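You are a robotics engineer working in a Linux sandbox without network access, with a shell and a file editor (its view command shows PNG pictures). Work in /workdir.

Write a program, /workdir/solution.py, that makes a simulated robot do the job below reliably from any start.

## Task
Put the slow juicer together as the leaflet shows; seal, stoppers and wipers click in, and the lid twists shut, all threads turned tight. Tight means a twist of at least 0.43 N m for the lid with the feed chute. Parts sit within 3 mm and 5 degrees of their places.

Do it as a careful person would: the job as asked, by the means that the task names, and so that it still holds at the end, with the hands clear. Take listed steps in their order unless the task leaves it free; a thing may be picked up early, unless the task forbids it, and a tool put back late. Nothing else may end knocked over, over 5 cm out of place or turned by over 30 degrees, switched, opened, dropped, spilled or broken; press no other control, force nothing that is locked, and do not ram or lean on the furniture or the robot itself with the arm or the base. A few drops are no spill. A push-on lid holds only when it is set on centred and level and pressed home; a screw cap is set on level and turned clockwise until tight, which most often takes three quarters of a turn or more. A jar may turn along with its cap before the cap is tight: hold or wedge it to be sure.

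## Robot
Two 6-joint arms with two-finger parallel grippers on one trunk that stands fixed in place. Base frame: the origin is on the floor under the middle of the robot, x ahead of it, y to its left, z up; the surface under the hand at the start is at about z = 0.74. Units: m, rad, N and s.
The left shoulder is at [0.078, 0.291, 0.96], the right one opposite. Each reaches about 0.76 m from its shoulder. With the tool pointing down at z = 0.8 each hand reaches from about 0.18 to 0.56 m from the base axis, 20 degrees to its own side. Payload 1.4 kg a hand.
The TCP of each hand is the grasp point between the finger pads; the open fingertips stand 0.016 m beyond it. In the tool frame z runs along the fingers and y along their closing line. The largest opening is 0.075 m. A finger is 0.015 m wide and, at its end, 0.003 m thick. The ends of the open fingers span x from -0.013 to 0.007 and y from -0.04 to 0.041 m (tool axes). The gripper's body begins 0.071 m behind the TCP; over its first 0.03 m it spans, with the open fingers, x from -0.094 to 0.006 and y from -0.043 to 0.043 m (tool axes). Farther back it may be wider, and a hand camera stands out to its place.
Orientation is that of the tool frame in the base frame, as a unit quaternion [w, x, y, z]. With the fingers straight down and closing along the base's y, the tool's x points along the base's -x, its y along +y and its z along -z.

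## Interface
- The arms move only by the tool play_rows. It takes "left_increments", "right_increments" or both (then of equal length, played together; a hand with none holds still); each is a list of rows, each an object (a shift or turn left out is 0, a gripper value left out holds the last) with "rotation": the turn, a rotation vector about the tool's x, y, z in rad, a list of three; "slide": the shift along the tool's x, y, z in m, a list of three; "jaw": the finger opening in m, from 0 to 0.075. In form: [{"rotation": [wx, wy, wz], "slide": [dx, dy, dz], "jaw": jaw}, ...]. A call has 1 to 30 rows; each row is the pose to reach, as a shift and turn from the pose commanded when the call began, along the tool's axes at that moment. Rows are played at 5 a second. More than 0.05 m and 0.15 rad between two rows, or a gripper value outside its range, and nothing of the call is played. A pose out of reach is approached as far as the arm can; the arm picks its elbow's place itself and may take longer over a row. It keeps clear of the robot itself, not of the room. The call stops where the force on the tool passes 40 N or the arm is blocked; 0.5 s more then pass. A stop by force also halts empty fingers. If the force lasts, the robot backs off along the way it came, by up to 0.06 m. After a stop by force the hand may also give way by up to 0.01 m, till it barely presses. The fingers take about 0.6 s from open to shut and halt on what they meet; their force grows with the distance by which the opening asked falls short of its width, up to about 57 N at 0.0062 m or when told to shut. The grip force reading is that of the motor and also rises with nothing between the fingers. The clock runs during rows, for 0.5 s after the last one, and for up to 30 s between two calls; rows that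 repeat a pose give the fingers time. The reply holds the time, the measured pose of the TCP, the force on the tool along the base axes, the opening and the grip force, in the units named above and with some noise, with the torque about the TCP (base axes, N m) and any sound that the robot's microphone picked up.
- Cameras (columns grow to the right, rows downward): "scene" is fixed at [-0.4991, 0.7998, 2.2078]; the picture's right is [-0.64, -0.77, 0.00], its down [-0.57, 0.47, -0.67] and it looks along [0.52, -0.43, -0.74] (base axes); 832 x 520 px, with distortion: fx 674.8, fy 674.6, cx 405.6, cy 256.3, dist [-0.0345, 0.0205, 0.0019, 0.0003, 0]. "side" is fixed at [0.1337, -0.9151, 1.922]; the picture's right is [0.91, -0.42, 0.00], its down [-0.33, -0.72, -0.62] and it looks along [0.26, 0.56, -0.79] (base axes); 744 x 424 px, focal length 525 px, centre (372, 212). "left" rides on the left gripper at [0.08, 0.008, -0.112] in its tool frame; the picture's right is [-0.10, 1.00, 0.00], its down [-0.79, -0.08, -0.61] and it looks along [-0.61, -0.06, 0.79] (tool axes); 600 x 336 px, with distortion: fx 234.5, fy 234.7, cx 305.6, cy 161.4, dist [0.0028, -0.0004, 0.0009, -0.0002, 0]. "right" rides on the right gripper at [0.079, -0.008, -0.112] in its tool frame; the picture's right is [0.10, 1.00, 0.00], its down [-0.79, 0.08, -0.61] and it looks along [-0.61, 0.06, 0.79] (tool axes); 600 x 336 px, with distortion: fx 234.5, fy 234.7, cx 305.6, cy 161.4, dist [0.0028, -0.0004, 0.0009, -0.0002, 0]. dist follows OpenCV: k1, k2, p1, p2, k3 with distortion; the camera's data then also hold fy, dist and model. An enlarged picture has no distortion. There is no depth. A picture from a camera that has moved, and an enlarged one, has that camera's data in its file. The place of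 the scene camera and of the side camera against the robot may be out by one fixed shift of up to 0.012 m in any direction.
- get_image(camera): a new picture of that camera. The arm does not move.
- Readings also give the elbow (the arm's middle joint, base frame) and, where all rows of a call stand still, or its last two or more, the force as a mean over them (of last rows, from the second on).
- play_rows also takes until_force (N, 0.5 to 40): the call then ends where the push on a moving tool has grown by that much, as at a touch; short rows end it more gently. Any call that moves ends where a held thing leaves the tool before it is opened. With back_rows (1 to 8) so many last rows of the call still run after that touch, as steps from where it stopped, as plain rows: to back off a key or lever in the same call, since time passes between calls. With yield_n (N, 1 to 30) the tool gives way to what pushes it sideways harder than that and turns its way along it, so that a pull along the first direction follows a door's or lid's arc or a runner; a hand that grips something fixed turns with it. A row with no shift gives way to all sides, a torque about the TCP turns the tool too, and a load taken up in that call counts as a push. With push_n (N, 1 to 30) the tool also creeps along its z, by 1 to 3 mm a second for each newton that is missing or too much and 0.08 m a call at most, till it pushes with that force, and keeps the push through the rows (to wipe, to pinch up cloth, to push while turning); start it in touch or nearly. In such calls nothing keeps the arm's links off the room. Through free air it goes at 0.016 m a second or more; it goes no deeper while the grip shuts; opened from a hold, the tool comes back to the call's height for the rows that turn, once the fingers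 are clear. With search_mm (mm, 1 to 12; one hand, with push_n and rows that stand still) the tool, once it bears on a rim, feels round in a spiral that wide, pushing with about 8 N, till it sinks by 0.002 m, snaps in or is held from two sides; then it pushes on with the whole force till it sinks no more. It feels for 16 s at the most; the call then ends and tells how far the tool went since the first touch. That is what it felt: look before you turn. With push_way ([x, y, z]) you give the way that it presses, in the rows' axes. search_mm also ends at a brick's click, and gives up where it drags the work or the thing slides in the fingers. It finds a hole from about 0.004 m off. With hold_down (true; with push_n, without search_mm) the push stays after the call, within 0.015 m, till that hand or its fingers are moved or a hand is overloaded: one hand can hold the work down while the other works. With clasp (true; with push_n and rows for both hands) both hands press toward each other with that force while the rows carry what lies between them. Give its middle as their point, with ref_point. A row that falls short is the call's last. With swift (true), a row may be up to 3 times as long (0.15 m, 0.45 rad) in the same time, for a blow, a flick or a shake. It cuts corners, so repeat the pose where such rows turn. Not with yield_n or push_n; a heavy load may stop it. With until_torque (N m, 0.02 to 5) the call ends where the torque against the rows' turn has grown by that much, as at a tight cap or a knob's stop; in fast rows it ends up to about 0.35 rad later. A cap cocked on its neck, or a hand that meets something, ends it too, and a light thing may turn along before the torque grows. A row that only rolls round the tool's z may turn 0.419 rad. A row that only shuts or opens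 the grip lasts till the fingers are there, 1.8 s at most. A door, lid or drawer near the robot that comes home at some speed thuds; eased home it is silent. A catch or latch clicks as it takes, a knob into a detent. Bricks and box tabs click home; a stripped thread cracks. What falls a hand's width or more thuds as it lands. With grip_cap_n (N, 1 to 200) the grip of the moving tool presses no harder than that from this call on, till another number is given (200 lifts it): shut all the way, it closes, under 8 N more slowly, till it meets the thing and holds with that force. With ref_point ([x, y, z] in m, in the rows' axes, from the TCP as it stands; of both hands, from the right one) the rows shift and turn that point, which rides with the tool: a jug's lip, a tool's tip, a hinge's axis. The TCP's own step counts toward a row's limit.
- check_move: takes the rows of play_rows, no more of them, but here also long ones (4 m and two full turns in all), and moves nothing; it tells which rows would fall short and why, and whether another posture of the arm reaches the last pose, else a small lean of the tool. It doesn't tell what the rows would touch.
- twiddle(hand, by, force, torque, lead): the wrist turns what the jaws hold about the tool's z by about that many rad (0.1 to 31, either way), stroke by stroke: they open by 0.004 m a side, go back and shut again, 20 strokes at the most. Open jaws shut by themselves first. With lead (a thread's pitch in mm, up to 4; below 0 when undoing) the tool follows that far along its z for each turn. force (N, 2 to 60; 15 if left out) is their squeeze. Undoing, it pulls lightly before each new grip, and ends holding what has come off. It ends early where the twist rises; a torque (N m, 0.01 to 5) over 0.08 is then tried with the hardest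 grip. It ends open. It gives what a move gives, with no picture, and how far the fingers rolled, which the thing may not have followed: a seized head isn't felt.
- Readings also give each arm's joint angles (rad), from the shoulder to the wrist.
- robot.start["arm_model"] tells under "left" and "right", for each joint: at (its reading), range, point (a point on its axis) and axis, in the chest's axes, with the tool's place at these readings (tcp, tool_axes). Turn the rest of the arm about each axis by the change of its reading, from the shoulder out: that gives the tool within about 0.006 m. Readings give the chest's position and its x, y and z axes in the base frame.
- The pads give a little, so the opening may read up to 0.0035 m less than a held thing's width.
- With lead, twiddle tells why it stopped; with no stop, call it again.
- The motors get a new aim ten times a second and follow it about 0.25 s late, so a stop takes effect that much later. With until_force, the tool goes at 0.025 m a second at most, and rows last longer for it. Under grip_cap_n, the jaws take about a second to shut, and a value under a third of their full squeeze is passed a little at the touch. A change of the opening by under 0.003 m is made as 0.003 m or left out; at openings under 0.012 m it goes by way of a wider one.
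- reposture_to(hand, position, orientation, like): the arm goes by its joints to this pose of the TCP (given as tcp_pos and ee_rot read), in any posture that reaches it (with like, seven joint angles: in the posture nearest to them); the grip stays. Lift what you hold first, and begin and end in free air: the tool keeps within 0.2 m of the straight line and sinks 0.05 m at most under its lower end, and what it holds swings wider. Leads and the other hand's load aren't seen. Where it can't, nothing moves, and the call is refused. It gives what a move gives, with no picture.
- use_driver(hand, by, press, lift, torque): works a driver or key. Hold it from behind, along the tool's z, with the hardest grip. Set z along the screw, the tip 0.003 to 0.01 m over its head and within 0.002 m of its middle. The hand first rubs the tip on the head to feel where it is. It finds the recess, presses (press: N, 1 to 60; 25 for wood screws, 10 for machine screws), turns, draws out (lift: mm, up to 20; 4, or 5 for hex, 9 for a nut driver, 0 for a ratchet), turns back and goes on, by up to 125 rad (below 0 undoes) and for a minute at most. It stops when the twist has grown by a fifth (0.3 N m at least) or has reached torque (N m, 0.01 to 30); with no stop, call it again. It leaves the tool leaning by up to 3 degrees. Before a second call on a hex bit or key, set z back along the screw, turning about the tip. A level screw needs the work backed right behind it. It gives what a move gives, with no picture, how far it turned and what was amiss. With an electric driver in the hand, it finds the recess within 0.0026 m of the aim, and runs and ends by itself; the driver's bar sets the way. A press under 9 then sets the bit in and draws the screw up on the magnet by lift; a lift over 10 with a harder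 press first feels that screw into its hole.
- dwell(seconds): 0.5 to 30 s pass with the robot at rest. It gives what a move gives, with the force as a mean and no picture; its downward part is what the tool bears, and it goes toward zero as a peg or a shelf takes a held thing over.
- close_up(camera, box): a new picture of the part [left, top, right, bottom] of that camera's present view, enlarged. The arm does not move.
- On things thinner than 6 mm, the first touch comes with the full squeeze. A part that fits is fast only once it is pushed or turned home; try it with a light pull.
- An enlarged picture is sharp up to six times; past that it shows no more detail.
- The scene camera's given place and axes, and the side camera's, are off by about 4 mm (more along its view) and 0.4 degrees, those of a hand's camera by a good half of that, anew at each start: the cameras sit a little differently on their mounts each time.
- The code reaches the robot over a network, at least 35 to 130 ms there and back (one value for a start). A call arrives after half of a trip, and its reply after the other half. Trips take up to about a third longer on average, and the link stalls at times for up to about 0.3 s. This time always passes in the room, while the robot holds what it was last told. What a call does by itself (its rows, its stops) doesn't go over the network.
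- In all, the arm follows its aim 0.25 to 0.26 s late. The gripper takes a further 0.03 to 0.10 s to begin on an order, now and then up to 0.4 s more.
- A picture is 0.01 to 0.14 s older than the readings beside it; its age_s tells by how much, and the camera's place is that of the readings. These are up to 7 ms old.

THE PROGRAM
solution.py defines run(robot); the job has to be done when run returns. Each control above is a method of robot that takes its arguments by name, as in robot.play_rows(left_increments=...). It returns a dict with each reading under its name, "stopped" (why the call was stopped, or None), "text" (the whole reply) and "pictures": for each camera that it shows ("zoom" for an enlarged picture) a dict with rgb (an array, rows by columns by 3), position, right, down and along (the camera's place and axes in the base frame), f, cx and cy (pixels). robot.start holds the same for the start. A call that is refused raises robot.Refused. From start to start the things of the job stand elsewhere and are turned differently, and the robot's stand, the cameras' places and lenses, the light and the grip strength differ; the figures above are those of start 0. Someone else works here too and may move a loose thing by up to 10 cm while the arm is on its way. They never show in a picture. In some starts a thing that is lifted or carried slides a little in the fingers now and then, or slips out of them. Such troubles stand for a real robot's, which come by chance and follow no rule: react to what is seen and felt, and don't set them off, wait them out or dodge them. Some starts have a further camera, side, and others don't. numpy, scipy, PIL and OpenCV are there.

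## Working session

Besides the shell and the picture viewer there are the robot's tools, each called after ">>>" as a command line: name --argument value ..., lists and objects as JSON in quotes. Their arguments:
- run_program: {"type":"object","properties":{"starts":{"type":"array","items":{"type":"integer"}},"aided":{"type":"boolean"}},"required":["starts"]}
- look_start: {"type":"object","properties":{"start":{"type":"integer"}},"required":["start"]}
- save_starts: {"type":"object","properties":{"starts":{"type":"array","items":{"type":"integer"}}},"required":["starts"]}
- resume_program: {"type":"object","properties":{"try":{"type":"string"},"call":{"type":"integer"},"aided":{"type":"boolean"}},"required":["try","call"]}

Start 0 reads:
t: 0.0
left_tcp_pos: [0.2975, 0.1514, 1.0138]
left_ee_rot: [0.0, -0.002, 1.0, -0.004]
left_ft_force: [0.5, -0.3, 0.6]
left_moment: [-0.03, -0.01, -0.02]
left_opening: 0.075
left_gripper_force: 0.0
left_joint angles: [0.482, 0.18, 0.0, 1.494, 1.463, 1.562, 0.483]
left_elbow: [0.1201, 0.269, 1.22]
right_tcp_pos: [0.2686, -0.4537, 1.0115]
right_ee_rot: [-0.001, 0.001, 1.0, -0.007]
right_ft_force: [-0.1, 0.7, 0.2]
right_moment: [-0.03, 0.01, 0.03]
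right_opening: 0.075
right_gripper_force: 0.0
right_joint angles: [-0.541, 0.089, 0.0, 1.607, 1.44, 1.583, -0.539]
right_elbow: [0.0979, -0.322, 1.223]
chest position: [-0.0002, 0.0001, 0.96]
chest axes: [[1.0, 0.0004, 0.0], [-0.0004, 1.0, 0.0], [0.0, 0.0, 1.0]]
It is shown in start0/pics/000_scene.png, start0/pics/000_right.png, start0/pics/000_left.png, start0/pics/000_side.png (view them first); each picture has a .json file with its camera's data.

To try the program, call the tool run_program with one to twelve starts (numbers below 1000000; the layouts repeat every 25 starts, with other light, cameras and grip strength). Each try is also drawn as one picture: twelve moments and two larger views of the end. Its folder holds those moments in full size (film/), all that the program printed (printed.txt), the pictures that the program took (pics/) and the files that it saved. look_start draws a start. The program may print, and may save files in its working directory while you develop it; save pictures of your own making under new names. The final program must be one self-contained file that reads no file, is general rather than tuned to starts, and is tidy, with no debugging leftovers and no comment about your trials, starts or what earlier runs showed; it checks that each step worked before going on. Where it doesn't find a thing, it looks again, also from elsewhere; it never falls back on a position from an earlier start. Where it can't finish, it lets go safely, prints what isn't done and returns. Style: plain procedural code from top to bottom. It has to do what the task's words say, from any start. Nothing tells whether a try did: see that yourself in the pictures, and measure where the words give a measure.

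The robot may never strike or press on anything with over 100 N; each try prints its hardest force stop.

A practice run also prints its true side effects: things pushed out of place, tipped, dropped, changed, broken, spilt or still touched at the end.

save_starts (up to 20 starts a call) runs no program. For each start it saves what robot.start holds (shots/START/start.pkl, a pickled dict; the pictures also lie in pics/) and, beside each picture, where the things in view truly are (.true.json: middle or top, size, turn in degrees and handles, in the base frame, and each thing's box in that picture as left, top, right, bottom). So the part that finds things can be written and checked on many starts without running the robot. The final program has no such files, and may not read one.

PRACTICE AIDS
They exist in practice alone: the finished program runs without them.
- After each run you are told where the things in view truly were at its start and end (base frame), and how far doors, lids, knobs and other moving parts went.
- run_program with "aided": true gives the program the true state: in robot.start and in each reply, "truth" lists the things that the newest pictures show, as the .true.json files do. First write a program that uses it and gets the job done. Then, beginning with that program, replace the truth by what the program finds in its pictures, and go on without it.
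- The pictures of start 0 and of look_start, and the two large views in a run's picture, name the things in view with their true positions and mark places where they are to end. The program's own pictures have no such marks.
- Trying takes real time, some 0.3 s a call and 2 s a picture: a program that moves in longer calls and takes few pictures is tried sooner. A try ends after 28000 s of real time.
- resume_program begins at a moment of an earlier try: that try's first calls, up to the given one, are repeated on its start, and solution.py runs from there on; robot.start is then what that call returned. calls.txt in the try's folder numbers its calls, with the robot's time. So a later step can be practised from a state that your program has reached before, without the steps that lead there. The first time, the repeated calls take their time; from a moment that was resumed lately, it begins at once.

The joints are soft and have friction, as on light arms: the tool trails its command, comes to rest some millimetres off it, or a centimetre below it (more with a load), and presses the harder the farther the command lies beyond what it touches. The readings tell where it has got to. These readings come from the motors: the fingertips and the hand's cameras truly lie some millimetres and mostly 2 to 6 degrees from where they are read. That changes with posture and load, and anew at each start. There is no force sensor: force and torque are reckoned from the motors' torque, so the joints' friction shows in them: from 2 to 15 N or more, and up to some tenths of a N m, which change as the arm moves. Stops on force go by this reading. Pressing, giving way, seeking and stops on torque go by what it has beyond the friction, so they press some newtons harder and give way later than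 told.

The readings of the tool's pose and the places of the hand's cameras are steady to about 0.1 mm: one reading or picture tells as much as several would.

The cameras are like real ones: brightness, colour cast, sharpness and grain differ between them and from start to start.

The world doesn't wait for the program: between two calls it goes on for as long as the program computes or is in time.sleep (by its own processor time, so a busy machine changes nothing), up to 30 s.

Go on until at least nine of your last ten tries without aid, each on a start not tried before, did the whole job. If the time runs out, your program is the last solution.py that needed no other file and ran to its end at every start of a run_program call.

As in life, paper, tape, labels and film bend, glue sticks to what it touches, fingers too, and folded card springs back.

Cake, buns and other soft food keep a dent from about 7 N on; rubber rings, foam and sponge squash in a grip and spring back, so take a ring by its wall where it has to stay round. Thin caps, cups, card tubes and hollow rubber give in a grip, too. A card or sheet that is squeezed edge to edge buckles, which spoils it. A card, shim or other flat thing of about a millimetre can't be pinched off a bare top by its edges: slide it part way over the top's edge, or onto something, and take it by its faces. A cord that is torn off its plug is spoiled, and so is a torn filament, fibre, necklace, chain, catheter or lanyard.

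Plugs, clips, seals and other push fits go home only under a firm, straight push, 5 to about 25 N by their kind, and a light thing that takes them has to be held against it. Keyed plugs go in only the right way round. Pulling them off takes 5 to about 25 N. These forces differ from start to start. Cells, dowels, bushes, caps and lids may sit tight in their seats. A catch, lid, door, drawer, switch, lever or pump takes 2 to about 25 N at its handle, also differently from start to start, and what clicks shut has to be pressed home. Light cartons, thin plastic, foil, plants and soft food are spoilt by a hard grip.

```bash
cd /workdir; ls -laR . | head -60; nproc; free -g; python3 -c "import cv2, numpy, scipy; print(cv2.__version__, numpy.__version__, scipy.__version__)"; cat start0/pics/*.json
```

```text
.:
total 16
drwxr-xr-x  4 agent agent 4096 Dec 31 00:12 .
drwxr-xr-x 22 root  root  4096 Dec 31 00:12 ..
drwxr-xr-x  2 agent agent 4096 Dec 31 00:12 pics
drwxr-xr-x  3 agent agent 4096 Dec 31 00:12 start0

./pics:
total 8
drwxr-xr-x 2 agent agent 4096 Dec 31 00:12 .
drwxr-xr-x 4 agent agent 4096 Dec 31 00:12 ..

./start0:
total 12
drwxr-xr-x 3 agent agent 4096 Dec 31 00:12 .
drwxr-xr-x 4 agent agent 4096 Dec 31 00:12 ..
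drwxr-xr-x 2 agent agent 4096 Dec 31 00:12 pics

./start0/pics:
total 1664
drwxr-xr-x 2 agent agent   4096 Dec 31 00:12 .
drwxr-xr-x 3 agent agent   4096 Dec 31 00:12 ..
-rw-r--r-- 1 agent agent    279 Jan  1  1970 000_left.json
-rw-r--r-- 1 agent agent 263091 Jan  1  1970 000_left.png
-rw-r--r-- 1 agent agent    279 Jan  1  1970 000_right.json
-rw-r--r-- 1 agent agent 279374 Jan  1  1970 000_right.png
-rw-r--r-- 1 agent agent    278 Jan  1  1970 000_scene.json
-rw-r--r-- 1 agent agent 637580 Jan  1  1970 000_scene.png
-rw-r--r-- 1 agent agent    197 Jan  1  1970 000_side.json
-rw-r--r-- 1 agent agent 490491 Jan  1  1970 000_side.png
2
               total        used        free      shared  buff/cache   available
Mem:               3           0           3           0           0           3
Swap:              0           0           0
4.12.0 2.3.5 1.16.1
{"position": [0.2175, 0.1599, 1.1251], "right": [0.0946, 0.9955, -0.0083], "down": [0.7871, -0.0698, 0.6128], "along": [0.6094, -0.0646, -0.7902], "f": 234.5, "cx": 305.6, "cy": 161.4, "fy": 234.7, "dist": [0.0028, -0.0004, 0.0009, -0.0002, 0], "model": "radial", "age_s": 0.038}{"position": [0.1886, -0.4604, 1.1247], "right": [-0.0963, 0.9953, -0.0122], "down": [0.7883, 0.0838, 0.6096], "along": [0.6077, 0.0491, -0.7926], "f": 234.5, "cx": 305.6, "cy": 161.4, "fy": 234.7, "dist": [0.0028, -0.0004, 0.0009, -0.0002, 0], "model": "radial", "age_s": 0.044}{"position": [-0.4991, 0.7998, 2.2078], "right": [-0.6364, -0.7714, 0.0], "down": [-0.5705, 0.4707, -0.6731], "along": [0.5192, -0.4283, -0.7396], "f": 674.8, "cx": 405.6, "cy": 256.3, "fy": 674.6, "dist": [-0.0345, 0.0205, 0.0019, 0.0003, 0], "model": "radial", "age_s": 0.047}{"position": [0.1337, -0.9151, 1.922], "right": [0.9084, -0.418, 0.0], "down": [-0.3296, -0.7162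, -0.6151], "along": [0.2571, 0.5588, -0.7884], "f": 524.8, "cx": 372.0, "cy": 212.0, "age_s": 0.022}
```

View /workdir/start0/pics/000_scene.png

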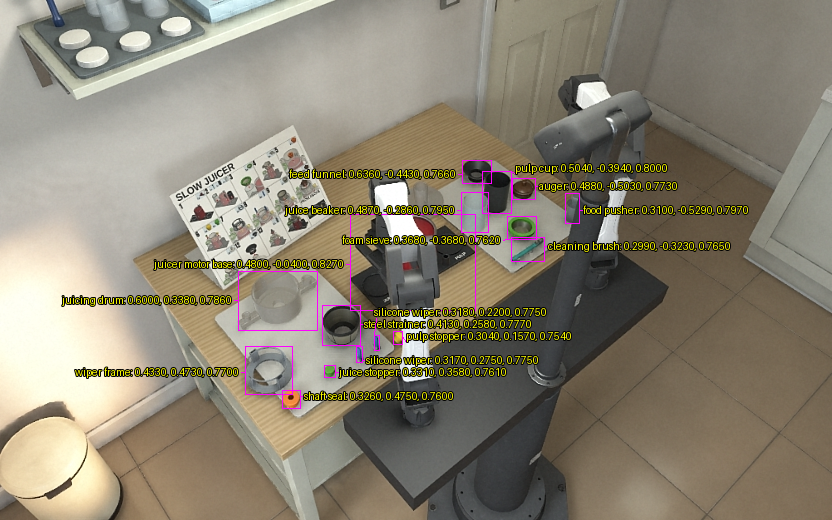

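View /workdir/start0/pics/000_right.png

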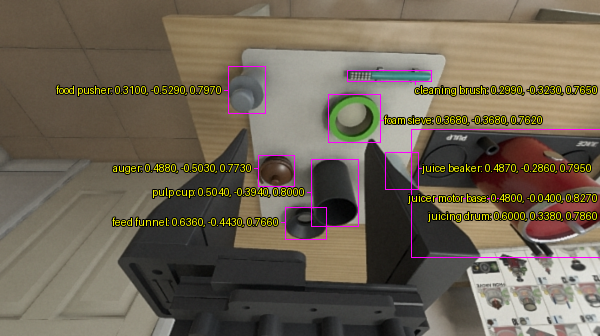

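View /workdir/start0/pics/000_left.png

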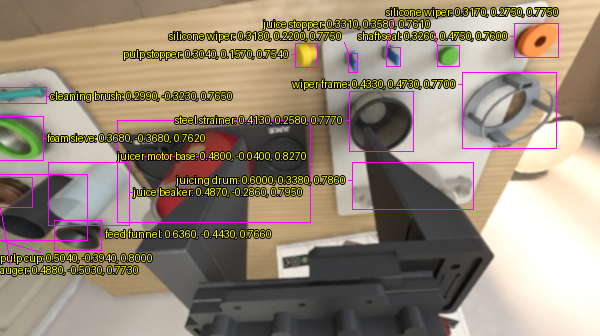

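View /workdir/start0/pics/000_side.png

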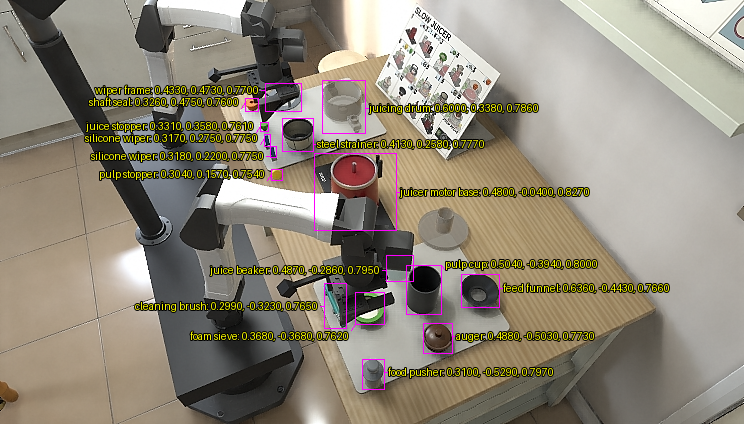

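>>> save_starts --starts '[0,1,2,3,4,5,6,7,8,9,10,11,12,13,14,15,16,17,18,19]'

```text
shots/0: start.pkl, pics/000_scene.true.json, pics/000_right.true.json, pics/000_left.true.json, pics/000_side.true.json
shots/1: start.pkl, pics/000_scene.true.json, pics/000_right.true.json, pics/000_left.true.json, pics/000_side.true.json
shots/2: start.pkl, pics/000_scene.true.json, pics/000_right.true.json, pics/000_left.true.json, pics/000_side.true.json
shots/3: start.pkl, pics/000_scene.true.json, pics/000_right.true.json, pics/000_left.true.json, pics/000_side.true.json
shots/4: start.pkl, pics/000_scene.true.json, pics/000_right.true.json, pics/000_left.true.json, pics/000_side.true.json
shots/5: start.pkl, pics/000_scene.true.json, pics/000_right.true.json, pics/000_left.true.json, pics/000_side.true.json
shots/6: start.pkl, pics/000_scene.true.json, pics/000_right.true.json, pics/000_left.true.json, pics/000_side.true.json
shots/7: start.pkl, pics/000_scene.true.json, pics/000_right.true.json, pics/000_left.true.json, pics/000_side.true.json
shots/8: start.pkl, pics/000_scene.true.json, pics/000_right.true.json, pics/000_left.true.json, pics/000_side.true.json
shots/9: start.pkl, pics/000_scene.true.json, pics/000_right.true.json, pics/000_left.true.json, pics/000_side.true.json
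shots/10: start.pkl, pics/000_scene.true.json, pics/000_right.true.json, pics/000_left.true.json, pics/000_side.true.json
shots/11: start.pkl, pics/000_scene.true.json, pics/000_right.true.json, pics/000_left.true.json, pics/000_side.true.json
shots/12: start.pkl, pics/000_scene.true.json, pics/000_right.true.json, pics/000_left.true.json, pics/000_side.true.json
shots/13: start.pkl, pics/000_scene.true.json, pics/000_right.true.json, pics/000_left.true.json, pics/000_side.true.json
shots/14: start.pkl, pics/000_scene.true.json, pics/000_right.true.json, pics/000_left.true.json, pics/000_side.true.json
shots/15: start.pkl, pics/000_scene.true.json, pics/000_right.true.json, pics/000_left.true.json, pics/000_side.true.json
shots/16: start.pkl, pics/000_scene.true.json, pics/000_right.true.json, pics/000_left.true.json, pics/000_side.true.json
shots/17: start.pkl, pics/000_scene.true.json, pics/000_right.true.json, pics/000_left.true.json, pics/000_side.true.json
shots/18: start.pkl, pics/000_scene.true.json, pics/000_right.true.json, pics/000_left.true.json, pics/000_side.true.json
shots/19: start.pkl, pics/000_scene.true.json, pics/000_right.true.json, pics/000_left.true.json, pics/000_side.true.json
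```

```bash
cd /workdir; ls shots shots/0 shots/0/pics; cat shots/0/pics/*scene*.true.json
```

```text
shots:
0
1
10
11
12
13
14
15
16
17
18
19
2
3
4
5
6
7
8
9

shots/0:
pics
start.pkl

shots/0/pics:
000_left.json
000_left.png
000_left.true.json
000_right.json
000_right.png
000_right.true.json
000_scene.json
000_scene.png
000_scene.true.json
000_side.json
000_side.png
000_side.true.json
{"time_s": 0.0, "things": [{"name": "juicer motor base", "centre": [0.48, -0.04, 0.827], "size": [0.35, 0.146, 0.175], "yaw": -92.0, "tilt": 0, "foot_top_z": [0.74, 0.915], "box": [350, 214, 475, 310]}, {"name": "juice beaker", "centre": [0.487, -0.286, 0.795], "size": [0.076, 0.076, 0.095], "yaw": 78.0, "tilt": 0, "foot_top_z": [0.748, 0.843], "box": [461, 192, 488, 232]}, {"name": "foam sieve", "centre": [0.368, -0.368, 0.762], "size": [0.082, 0.08, 0.029], "yaw": -6.0, "tilt": 0, "foot_top_z": [0.748, 0.777], "box": [507, 216, 536, 239]}, {"name": "pulp cup", "centre": [0.504, -0.394, 0.8], "size": [0.076, 0.076, 0.105], "yaw": -70.0, "tilt": 0, "foot_top_z": [0.748, 0.853], "box": [482, 171, 511, 213]}, {"name": "cleaning brush", "centre": [0.299, -0.323, 0.765], "size": [0.02, 0.012, 0.125], "yaw": -1.0, "tilt": 90, "foot_top_z": [0.754, 0.776], "box": [511, 237, 544, 261]}, {"name": "juicing drum", "centre": [0.6, 0.338, 0.786], "size": [0.242, 0.14, 0.076], "yaw": -89.0, "tilt": 0, "foot_top_z": [0.748, 0.824], "box": [238, 271, 317, 330]}, {"name": "wiper frame", "centre": [0.433, 0.473, 0.77], "size": [0.118, 0.118, 0.045], "yaw": -174.0, "tilt": 0, "foot_top_z": [0.748, 0.793], "box": [245, 346, 292, 394]}, {"name": "steel strainer", "centre": [0.413, 0.258, 0.777], "size": [0.095, 0.095, 0.058], "yaw": -66.0, "tilt": 0, "foot_top_z": [0.748, 0.806], "box": [322, 305, 360, 345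]}, {"name": "auger", "centre": [0.488, -0.503, 0.773], "size": [0.07, 0.07, 0.05], "yaw": -91.0, "tilt": 0, "foot_top_z": [0.748, 0.798], "box": [512, 178, 535, 199]}, {"name": "feed funnel", "centre": [0.636, -0.443, 0.766], "size": [0.093, 0.093, 0.036], "yaw": 179.0, "tilt": 0, "foot_top_z": [0.748, 0.784], "box": [462, 160, 491, 183]}, {"name": "food pusher", "centre": [0.31, -0.529, 0.797], "size": [0.047, 0.047, 0.098], "yaw": 96.0, "tilt": 0, "foot_top_z": [0.748, 0.846], "box": [565, 193, 579, 223]}, {"name": "shaft seal", "centre": [0.326, 0.475, 0.76], "size": [0.042, 0.04, 0.025], "yaw": 78.0, "tilt": 0, "foot_top_z": [0.748, 0.773], "box": [282, 390, 300, 408]}, {"name": "juice stopper", "centre": [0.331, 0.358, 0.761], "size": [0.025, 0.025, 0.026], "yaw": -53.0, "tilt": 0, "foot_top_z": [0.748, 0.774], "box": [324, 365, 335, 377]}, {"name": "pulp stopper", "centre": [0.304, 0.157, 0.754], "size": [0.03, 0.03, 0.026], "yaw": 69.0, "tilt": 66, "foot_top_z": [0.733, 0.774], "box": [393, 331, 402, 344]}, {"name": "silicone wiper", "centre": [0.317, 0.275, 0.775], "size": [0.005, 0.012, 0.054], "yaw": -89.0, "tilt": 0, "foot_top_z": [0.748, 0.802], "box": [356, 346, 362, 362]}, {"name": "silicone wiper", "centre": [0.318, 0.22, 0.775], "size": [0.005, 0.012, 0.054], "yaw": -89.0, "tilt": 0, "foot_top_z": [0.748, 0.802], "box": [374, 335, 379, 350]}]}
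```

```bash
cd /workdir; cat > solution.py <<'EOF'
import numpy as np, pickle
def run(robot):
    s = robot.start
    for k,v in s.items():
        if k!='pictures': print(k, repr(v)[:6000])
    print(dir(robot))
    r = robot.close_up(camera='scene', box=[165,120,345,290])
    print(r.keys(), r['text'])
    robot.close_up(camera='scene', box=[170,150,260,225])
    robot.close_up(camera='scene', box=[240,120,330,200])
    robot.close_up(camera='scene', box=[190,210,280,290])
    robot.close_up(camera='scene', box=[255,175,345,255])
    robot.close_up(camera='side', box=[370,0,510,165])
    robot.close_up(camera='side', box=[230,70,380,200])
    robot.close_up(camera='side', box=[300,140,420,240])
    robot.close_up(camera='side', box=[390,190,520,320])
    robot.close_up(camera='side', box=[320,280,470,400])
    robot.close_up(camera='scene', box=[210,260,420,420])
EOF
```

```text
(no output)
```

>>> run_program --starts '[0]' --aided true

```text
start 0: the program ran to its end; ended at 1 s after 11 calls; force stops 0; side effects: none; picture: runs/002_start0/film.png
truly, at the start (base frame, m): juicer motor base middle [0.48, -0.04, 0.827], turned -92.0 degrees; juice beaker middle [0.487, -0.286, 0.795], turned 78.0 degrees; foam sieve middle [0.368, -0.368, 0.762], turned -6.0 degrees; pulp cup middle [0.504, -0.394, 0.8], turned -70.0 degrees; cleaning brush middle [0.299, -0.323, 0.765], turned -1.0 degrees; juicing drum middle [0.6, 0.338, 0.786], turned -89.0 degrees; wiper frame middle [0.433, 0.473, 0.77], turned -174.0 degrees; steel strainer middle [0.413, 0.258, 0.777], turned -66.0 degrees; auger middle [0.488, -0.503, 0.773], turned -91.0 degrees; feed funnel middle [0.636, -0.443, 0.766], turned 179.0 degrees; food pusher middle [0.31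, -0.529, 0.797], turned 96.0 degrees; shaft seal middle [0.326, 0.475, 0.76], turned 78.0 degrees; juice stopper middle [0.331, 0.358, 0.761], turned -53.0 degrees; pulp stopper middle [0.304, 0.157, 0.754], turned 69.0 degrees; silicone wiper middle [0.317, 0.275, 0.775], turned -89.0 degrees; silicone wiper middle [0.318, 0.22, 0.775], turned -89.0 degrees
truly, at the end (base frame, m): juicer motor base middle [0.48, -0.04, 0.827], turned -92.0 degrees; juice beaker middle [0.487, -0.286, 0.795], turned 78.0 degrees; foam sieve middle [0.368, -0.368, 0.762], turned -6.0 degrees; pulp cup middle [0.504, -0.394, 0.8], turned -70.0 degrees; cleaning brush middle [0.299, -0.323, 0.765], turned -1.0 degrees; juicing drum middle [0.6, 0.338, 0.786], turned -89.0 degrees; wiper frame middle [0.433, 0.473, 0.77], turned -174.0 degrees; steel strainer middle [0.413, 0.258, 0.777], turned -66.0 degrees; auger middle [0.488, -0.503, 0.773], turned -91.0 degrees; feed funnel middle [0.636, -0.443, 0.766], turned 179.0 degrees; food pusher middle [0.31, -0.529, 0.797], turned 96.0 degrees; shaft seal middle [0.326, 0.475, 0.76], turned 78.0 degrees; juice stopper middle [0.331, 0.358, 0.761], turned -53.0 degrees; pulp stopper middle [0.304, 0.157, 0.754], turned 69.0 degrees; silicone wiper middle [0.317, 0.275, 0.775], turned -89.0 degrees; silicone wiper middle [0.318, 0.22, 0.775], turned -89.0 degrees
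'foot_top_z': [0.733, 0.774]}, {'name': 'silicone wiper', 'centre': [0.317, 0.275, 0.775], 'size': [0.005, 0.012, 0.054], 'yaw': -89.0, 'tilt': 0, 'foot_top_z': [0.748, 0.802]}, {'name': 'silicone wiper', 'centre': [0.318, 0.22, 0.775], 'size': [0.005, 0.012, 0.054], 'yaw': -89.0, 'tilt': 0, 'foot_top_z': [0.748, 0.802]}]
arm_model {'left': {'at': [0.48171, 0.17994, 0.0, 1.49435, 1.46259, 1.56277, 0.48433], 'range': [[-2.58309, 3.01942], [-1.53589, 2.05949], [0.0, 0.0], [0.03491, 3.05433], [-1.53589, 1.53589], [0.03491, 3.10669], [-2.05949, 2.05949]], 'point': [[0.06, 0.3, -0.0409], [0.0777, 0.2907, 0.0], [0.0777, 0.2907, 0.0], [0.1196, 0.2688, 0.2597], [0.3411, 0.1531, 0.2941], [0.3764, 0.1346, 0.2202], [0.3414, 0.1526, 0.1848]], 'axis': [[0.0, 0.0, -1.0], [0.4633, 0.8862, 0.0], [0.0, 0.0, 0.0], [0.4633, 0.8862, 0.0], [0.4633, 0.8862, 0.0], [0.8862, -0.4632, 0.0046], [-0.0003, 0.0092, 1.0]], 'slides': [False, False, False, False, False, False, False], 'tcp': [0.2974, 0.1513, 0.0538], 'tool_axes': [[-1.0, -0.0026, -0.0003], [-0.0026, 1.0, -0.0092], [0.0003, -0.0092, -1.0]]}, 'right': {'at': [-0.54088, 0.08954, 0.0, 1.60727, 1.43955, 1.58301, -0.53931], 'range': [[-2.58309, 3.01942], [-1.53589, 2.05949], [0.0, 0.0], [0.03491, 3.05433], [-1.53589, 1.53589], [0.03491, 3.10669], [-2.05949, 2.05949]], 'point': [[0.06, -0.3, -0.0409], [0.0772, -0.3103, 0.0], [0.0772, -0.3103, 0.0], [0.0974, -0.3224, 0.2629], [0.3122, -0.4515, 0.2917], [0.3464, -0.472, 0.2179], [0.3125, -0.4521, 0.1824]], 'axis': [[0.0, 0.0, 1.0], [0.5149, 0.8573, 0.0], [0.0, 0.0, 0.0], [0.5149, 0.8573, 0.0], [0.5149, 0.8573, 0.0], [-0.8573, 0.5149, -0.0052], [-0.0018, -0.0131, -0.9999]], 'slides': [False, False, False, False, False, False, False], 'tcp': [0.2683, -0.4538, 0.0515], 'tool_axes': [[-1.0, 0.0016,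 0.0017], [0.0016, 0.9999, -0.0131], [-0.0018, -0.0131, -0.9999]]}}
['Refused', '__class__', '__copy__', '__deepcopy__', '__delattr__', '__dict__', '__dir__', '__doc__', '__eq__', '__firstlineno__', '__format__', '__ge__', '__getattr__', '__getattribute__', '__getstate__', '__gt__', '__hash__', '__init__', '__init_subclass__', '__le__', '__lt__', '__module__', '__ne__', '__new__', '__reduce__', '__reduce_ex__', '__repr__', '__setattr__', '__sizeof__', '__static_attributes__', '__str__', '__subclasshook__', '__weakref__', '_answer', '_n', 'start']
dict_keys(['stopped', 'text', '3.03 times; it has an f, cx and cy of its own', 'truth', 'pictures']) 3.03 times; it has an f, cx and cy of its own
```

```bash
cd /workdir; ls -R runs/002_start0; head -c 5000 runs/002_start0/printed.txt
```

```text
runs/002_start0:
calls.txt
film
film.png
pics
printed.txt
solution.py

runs/002_start0/film:
00_0s.png
01_0s.png
02_0s.png
03_0s.png
04_0s.png
05_0s.png
06_1s.png
07_1s.png
08_1s.png
09_1s.png
10_1s.png
11_1s.png

runs/002_start0/pics:
000_left.json
000_left.png
000_right.json
000_right.png
000_scene.json
000_scene.png
000_side.json
000_side.png
001_zoom.json
001_zoom.png
002_zoom.json
002_zoom.png
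003_zoom.json
003_zoom.png
004_zoom.json
004_zoom.png
005_zoom.json
005_zoom.png
006_zoom.json
006_zoom.png
007_zoom.json
007_zoom.png
008_zoom.json
008_zoom.png
009_zoom.json
009_zoom.png
010_zoom.json
010_zoom.png
011_zoom.json
011_zoom.png
stopped None
text 't: 0.0\nleft_tcp_pos: [0.2975, 0.1514, 1.0138]\nleft_ee_rot: [0.0, -0.002, 1.0, -0.004]\nleft_ft_force: [0.5, -0.3, 0.6]\nleft_moment: [-0.03, -0.01, -0.02]\nleft_opening: 0.075\nleft_gripper_force: 0.0\nleft_joint angles: [0.482, 0.18, 0.0, 1.494, 1.463, 1.562, 0.483]\nleft_elbow: [0.1201, 0.269, 1.22]\nright_tcp_pos: [0.2686, -0.4537, 1.0115]\nright_ee_rot: [-0.001, 0.001, 1.0, -0.007]\nright_ft_force: [-0.1, 0.7, 0.2]\nright_moment: [-0.03, 0.01, 0.03]\nright_opening: 0.075\nright_gripper_force: 0.0\nright_joint angles: [-0.541, 0.089, 0.0, 1.607, 1.44, 1.583, -0.539]\nright_elbow: [0.0979, -0.322, 1.223]\nchest position: [-0.0002, 0.0001, 0.96]\nchest axes: [[1.0, 0.0004, 0.0], [-0.0004, 1.0, 0.0], [0.0, 0.0, 1.0]]'
t 0.0
left_tcp_pos [0.2975, 0.1514, 1.0138]
left_ee_rot [0.0, -0.002, 1.0, -0.004]
left_ft_force [0.5, -0.3, 0.6]
left_moment [-0.03, -0.01, -0.02]
left_opening 0.075
left_gripper_force 0.0
left_joint angles [0.482, 0.18, 0.0, 1.494, 1.463, 1.562, 0.483]
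left_elbow [0.1201, 0.269, 1.22]
right_tcp_pos [0.2686, -0.4537, 1.0115]
right_ee_rot [-0.001, 0.001, 1.0, -0.007]
right_ft_force [-0.1, 0.7, 0.2]
right_moment [-0.03, 0.01, 0.03]
right_opening 0.075
right_gripper_force 0.0
right_joint angles [-0.541, 0.089, 0.0, 1.607, 1.44, 1.583, -0.539]
right_elbow [0.0979, -0.322, 1.223]
chest position [-0.0002, 0.0001, 0.96]
chest axes [[1.0, 0.0004, 0.0], [-0.0004, 1.0, 0.0], [0.0, 0.0, 1.0]]
truth [{'name': 'juicer motor base', 'centre': [0.48, -0.04, 0.827], 'size': [0.35, 0.146, 0.175], 'yaw': -92.0, 'tilt': 0, 'foot_top_z': [0.74, 0.915]}, {'name': 'juice beaker', 'centre': [0.487, -0.286, 0.795], 'size': [0.076, 0.076, 0.095], 'yaw': 78.0, 'tilt': 0, 'foot_top_z': [0.748, 0.843]}, {'name': 'foam sieve', 'centre': [0.368, -0.368, 0.762], 'size': [0.082, 0.08, 0.029], 'yaw': -6.0, 'tilt': 0, 'foot_top_z': [0.748, 0.777]}, {'name': 'pulp cup', 'centre': [0.504, -0.394, 0.8], 'size': [0.076, 0.076, 0.105], 'yaw': -70.0, 'tilt': 0, 'foot_top_z': [0.748, 0.853]}, {'name': 'cleaning brush', 'centre': [0.299, -0.323, 0.765], 'size': [0.02, 0.012, 0.125], 'yaw': -1.0, 'tilt': 90, 'foot_top_z': [0.754, 0.776]}, {'name': 'juicing drum', 'centre': [0.6, 0.338, 0.786], 'size': [0.242, 0.14, 0.076], 'yaw': -89.0, 'tilt': 0, 'foot_top_z': [0.748, 0.824]}, {'name': 'wiper frame', 'centre': [0.433, 0.473, 0.77], 'size': [0.118, 0.118, 0.045], 'yaw': -174.0, 'tilt': 0, 'foot_top_z': [0.748, 0.793]}, {'name': 'steel strainer', 'centre': [0.413, 0.258, 0.777], 'size': [0.095, 0.095, 0.058], 'yaw': -66.0, 'tilt': 0, 'foot_top_z': [0.748, 0.806]}, {'name': 'auger', 'centre': [0.488, -0.503, 0.773], 'size': [0.07, 0.07, 0.05], 'yaw': -91.0, 'tilt': 0, 'foot_top_z': [0.748, 0.798]}, {'name': 'feed funnel', 'centre': [0.636, -0.443, 0.766], 'size': [0.093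, 0.093, 0.036], 'yaw': 179.0, 'tilt': 0, 'foot_top_z': [0.748, 0.784]}, {'name': 'food pusher', 'centre': [0.31, -0.529, 0.797], 'size': [0.047, 0.047, 0.098], 'yaw': 96.0, 'tilt': 0, 'foot_top_z': [0.748, 0.846]}, {'name': 'shaft seal', 'centre': [0.326, 0.475, 0.76], 'size': [0.042, 0.04, 0.025], 'yaw': 78.0, 'tilt': 0, 'foot_top_z': [0.748, 0.773]}, {'name': 'juice stopper', 'centre': [0.331, 0.358, 0.761], 'size': [0.025, 0.025, 0.026], 'yaw': -53.0, 'tilt': 0, 'foot_top_z': [0.748, 0.774]}, {'name': 'pulp stopper', 'centre': [0.304, 0.157, 0.754], 'size': [0.03, 0.03, 0.026], 'yaw': 69.0, 'tilt': 66, 'foot_top_z': [0.733, 0.774]}, {'name': 'silicone wiper', 'centre': [0.317, 0.275, 0.775], 'size': [0.005, 0.012, 0.054], 'yaw': -89.0, 'tilt': 0, 'foot_top_z': [0.748, 0.802]}, {'name': 'silicone wiper', 'centre': [0.318, 0.22, 0.775], 'size': [0.005, 0.012, 0.054], 'yaw': -89.0, 'tilt': 0, 'foot_top_z': [0.748, 0.802]}]
arm_model {'left': {'at': [0.48171, 0.17994, 0.0, 1.49435, 1.46259, 1.56277, 0.48433], 'range': [[-2.58309, 3.01942], [-1.53589, 2.05949], [0.0, 0.0], [0.03491, 3.05433], [-1.53589, 1.53589], [0.03491, 3.10669], [-2.05949, 2.05949]], 'point': [[0.06, 0.3, -0.0409], [0.0777, 0.2907, 0.0], [0.0777, 0.2907, 0.0], [0.1196, 0.2688, 0.2597], [0.3411, 0.1531, 0.2941], [0.3764, 0.1346, 0.2202], [0.3414, 0.1526, 0.1848]], 'axis': [[0.0, 0.0, -1.0], [0.4633, 0.8862, 0.0], [0.0, 0.0, 0.0], [0.4633, 0.8862, 0.0], [0.4633, 0.8862, 0.0], [0.8862, -0.4632, 0.0046], [-0.0003, 0.0092, 1.0]], 'slides': [False, False, False, False, False, False, False], 'tcp': [0.2974, 0.1513, 0.0538], 'tool_axes': [[-1.0, -0.0026, -0.0003], [-0.0026, 1.0, -0.0092], [0.0003, -0.0092, -1.0]]}, 'right': {'at': [-0.54088, 0.08954, 0.0, 1.60727, 1.43955, 1.58301, -0.53931], 'range': [[-2.58309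, 3.01942], [-1.53589, 2.05949], [0.0, 0.0], [0.03491, 3.05433], [-1.53589, 1.53589], [0.03491, 3.10669], [-2.05949, 2.05949]], 'point': [[0.06, -0.3, -0.0409], [0.0772, -0.3103, 0.0], [0.0772, -0.3103, 0.0], [0.0974, -0.3224, 0.2629], [0.3122, -0.4515, 0.2917], [0.3464, -0.472, 0.2179], [0.3125, -0.4521, 0.1824]], 'axis': [[0.0, 0.0, 1.0], [0.5149, 0.8573, 0.0], [0.0, 0.0, 0.0], [0.
```

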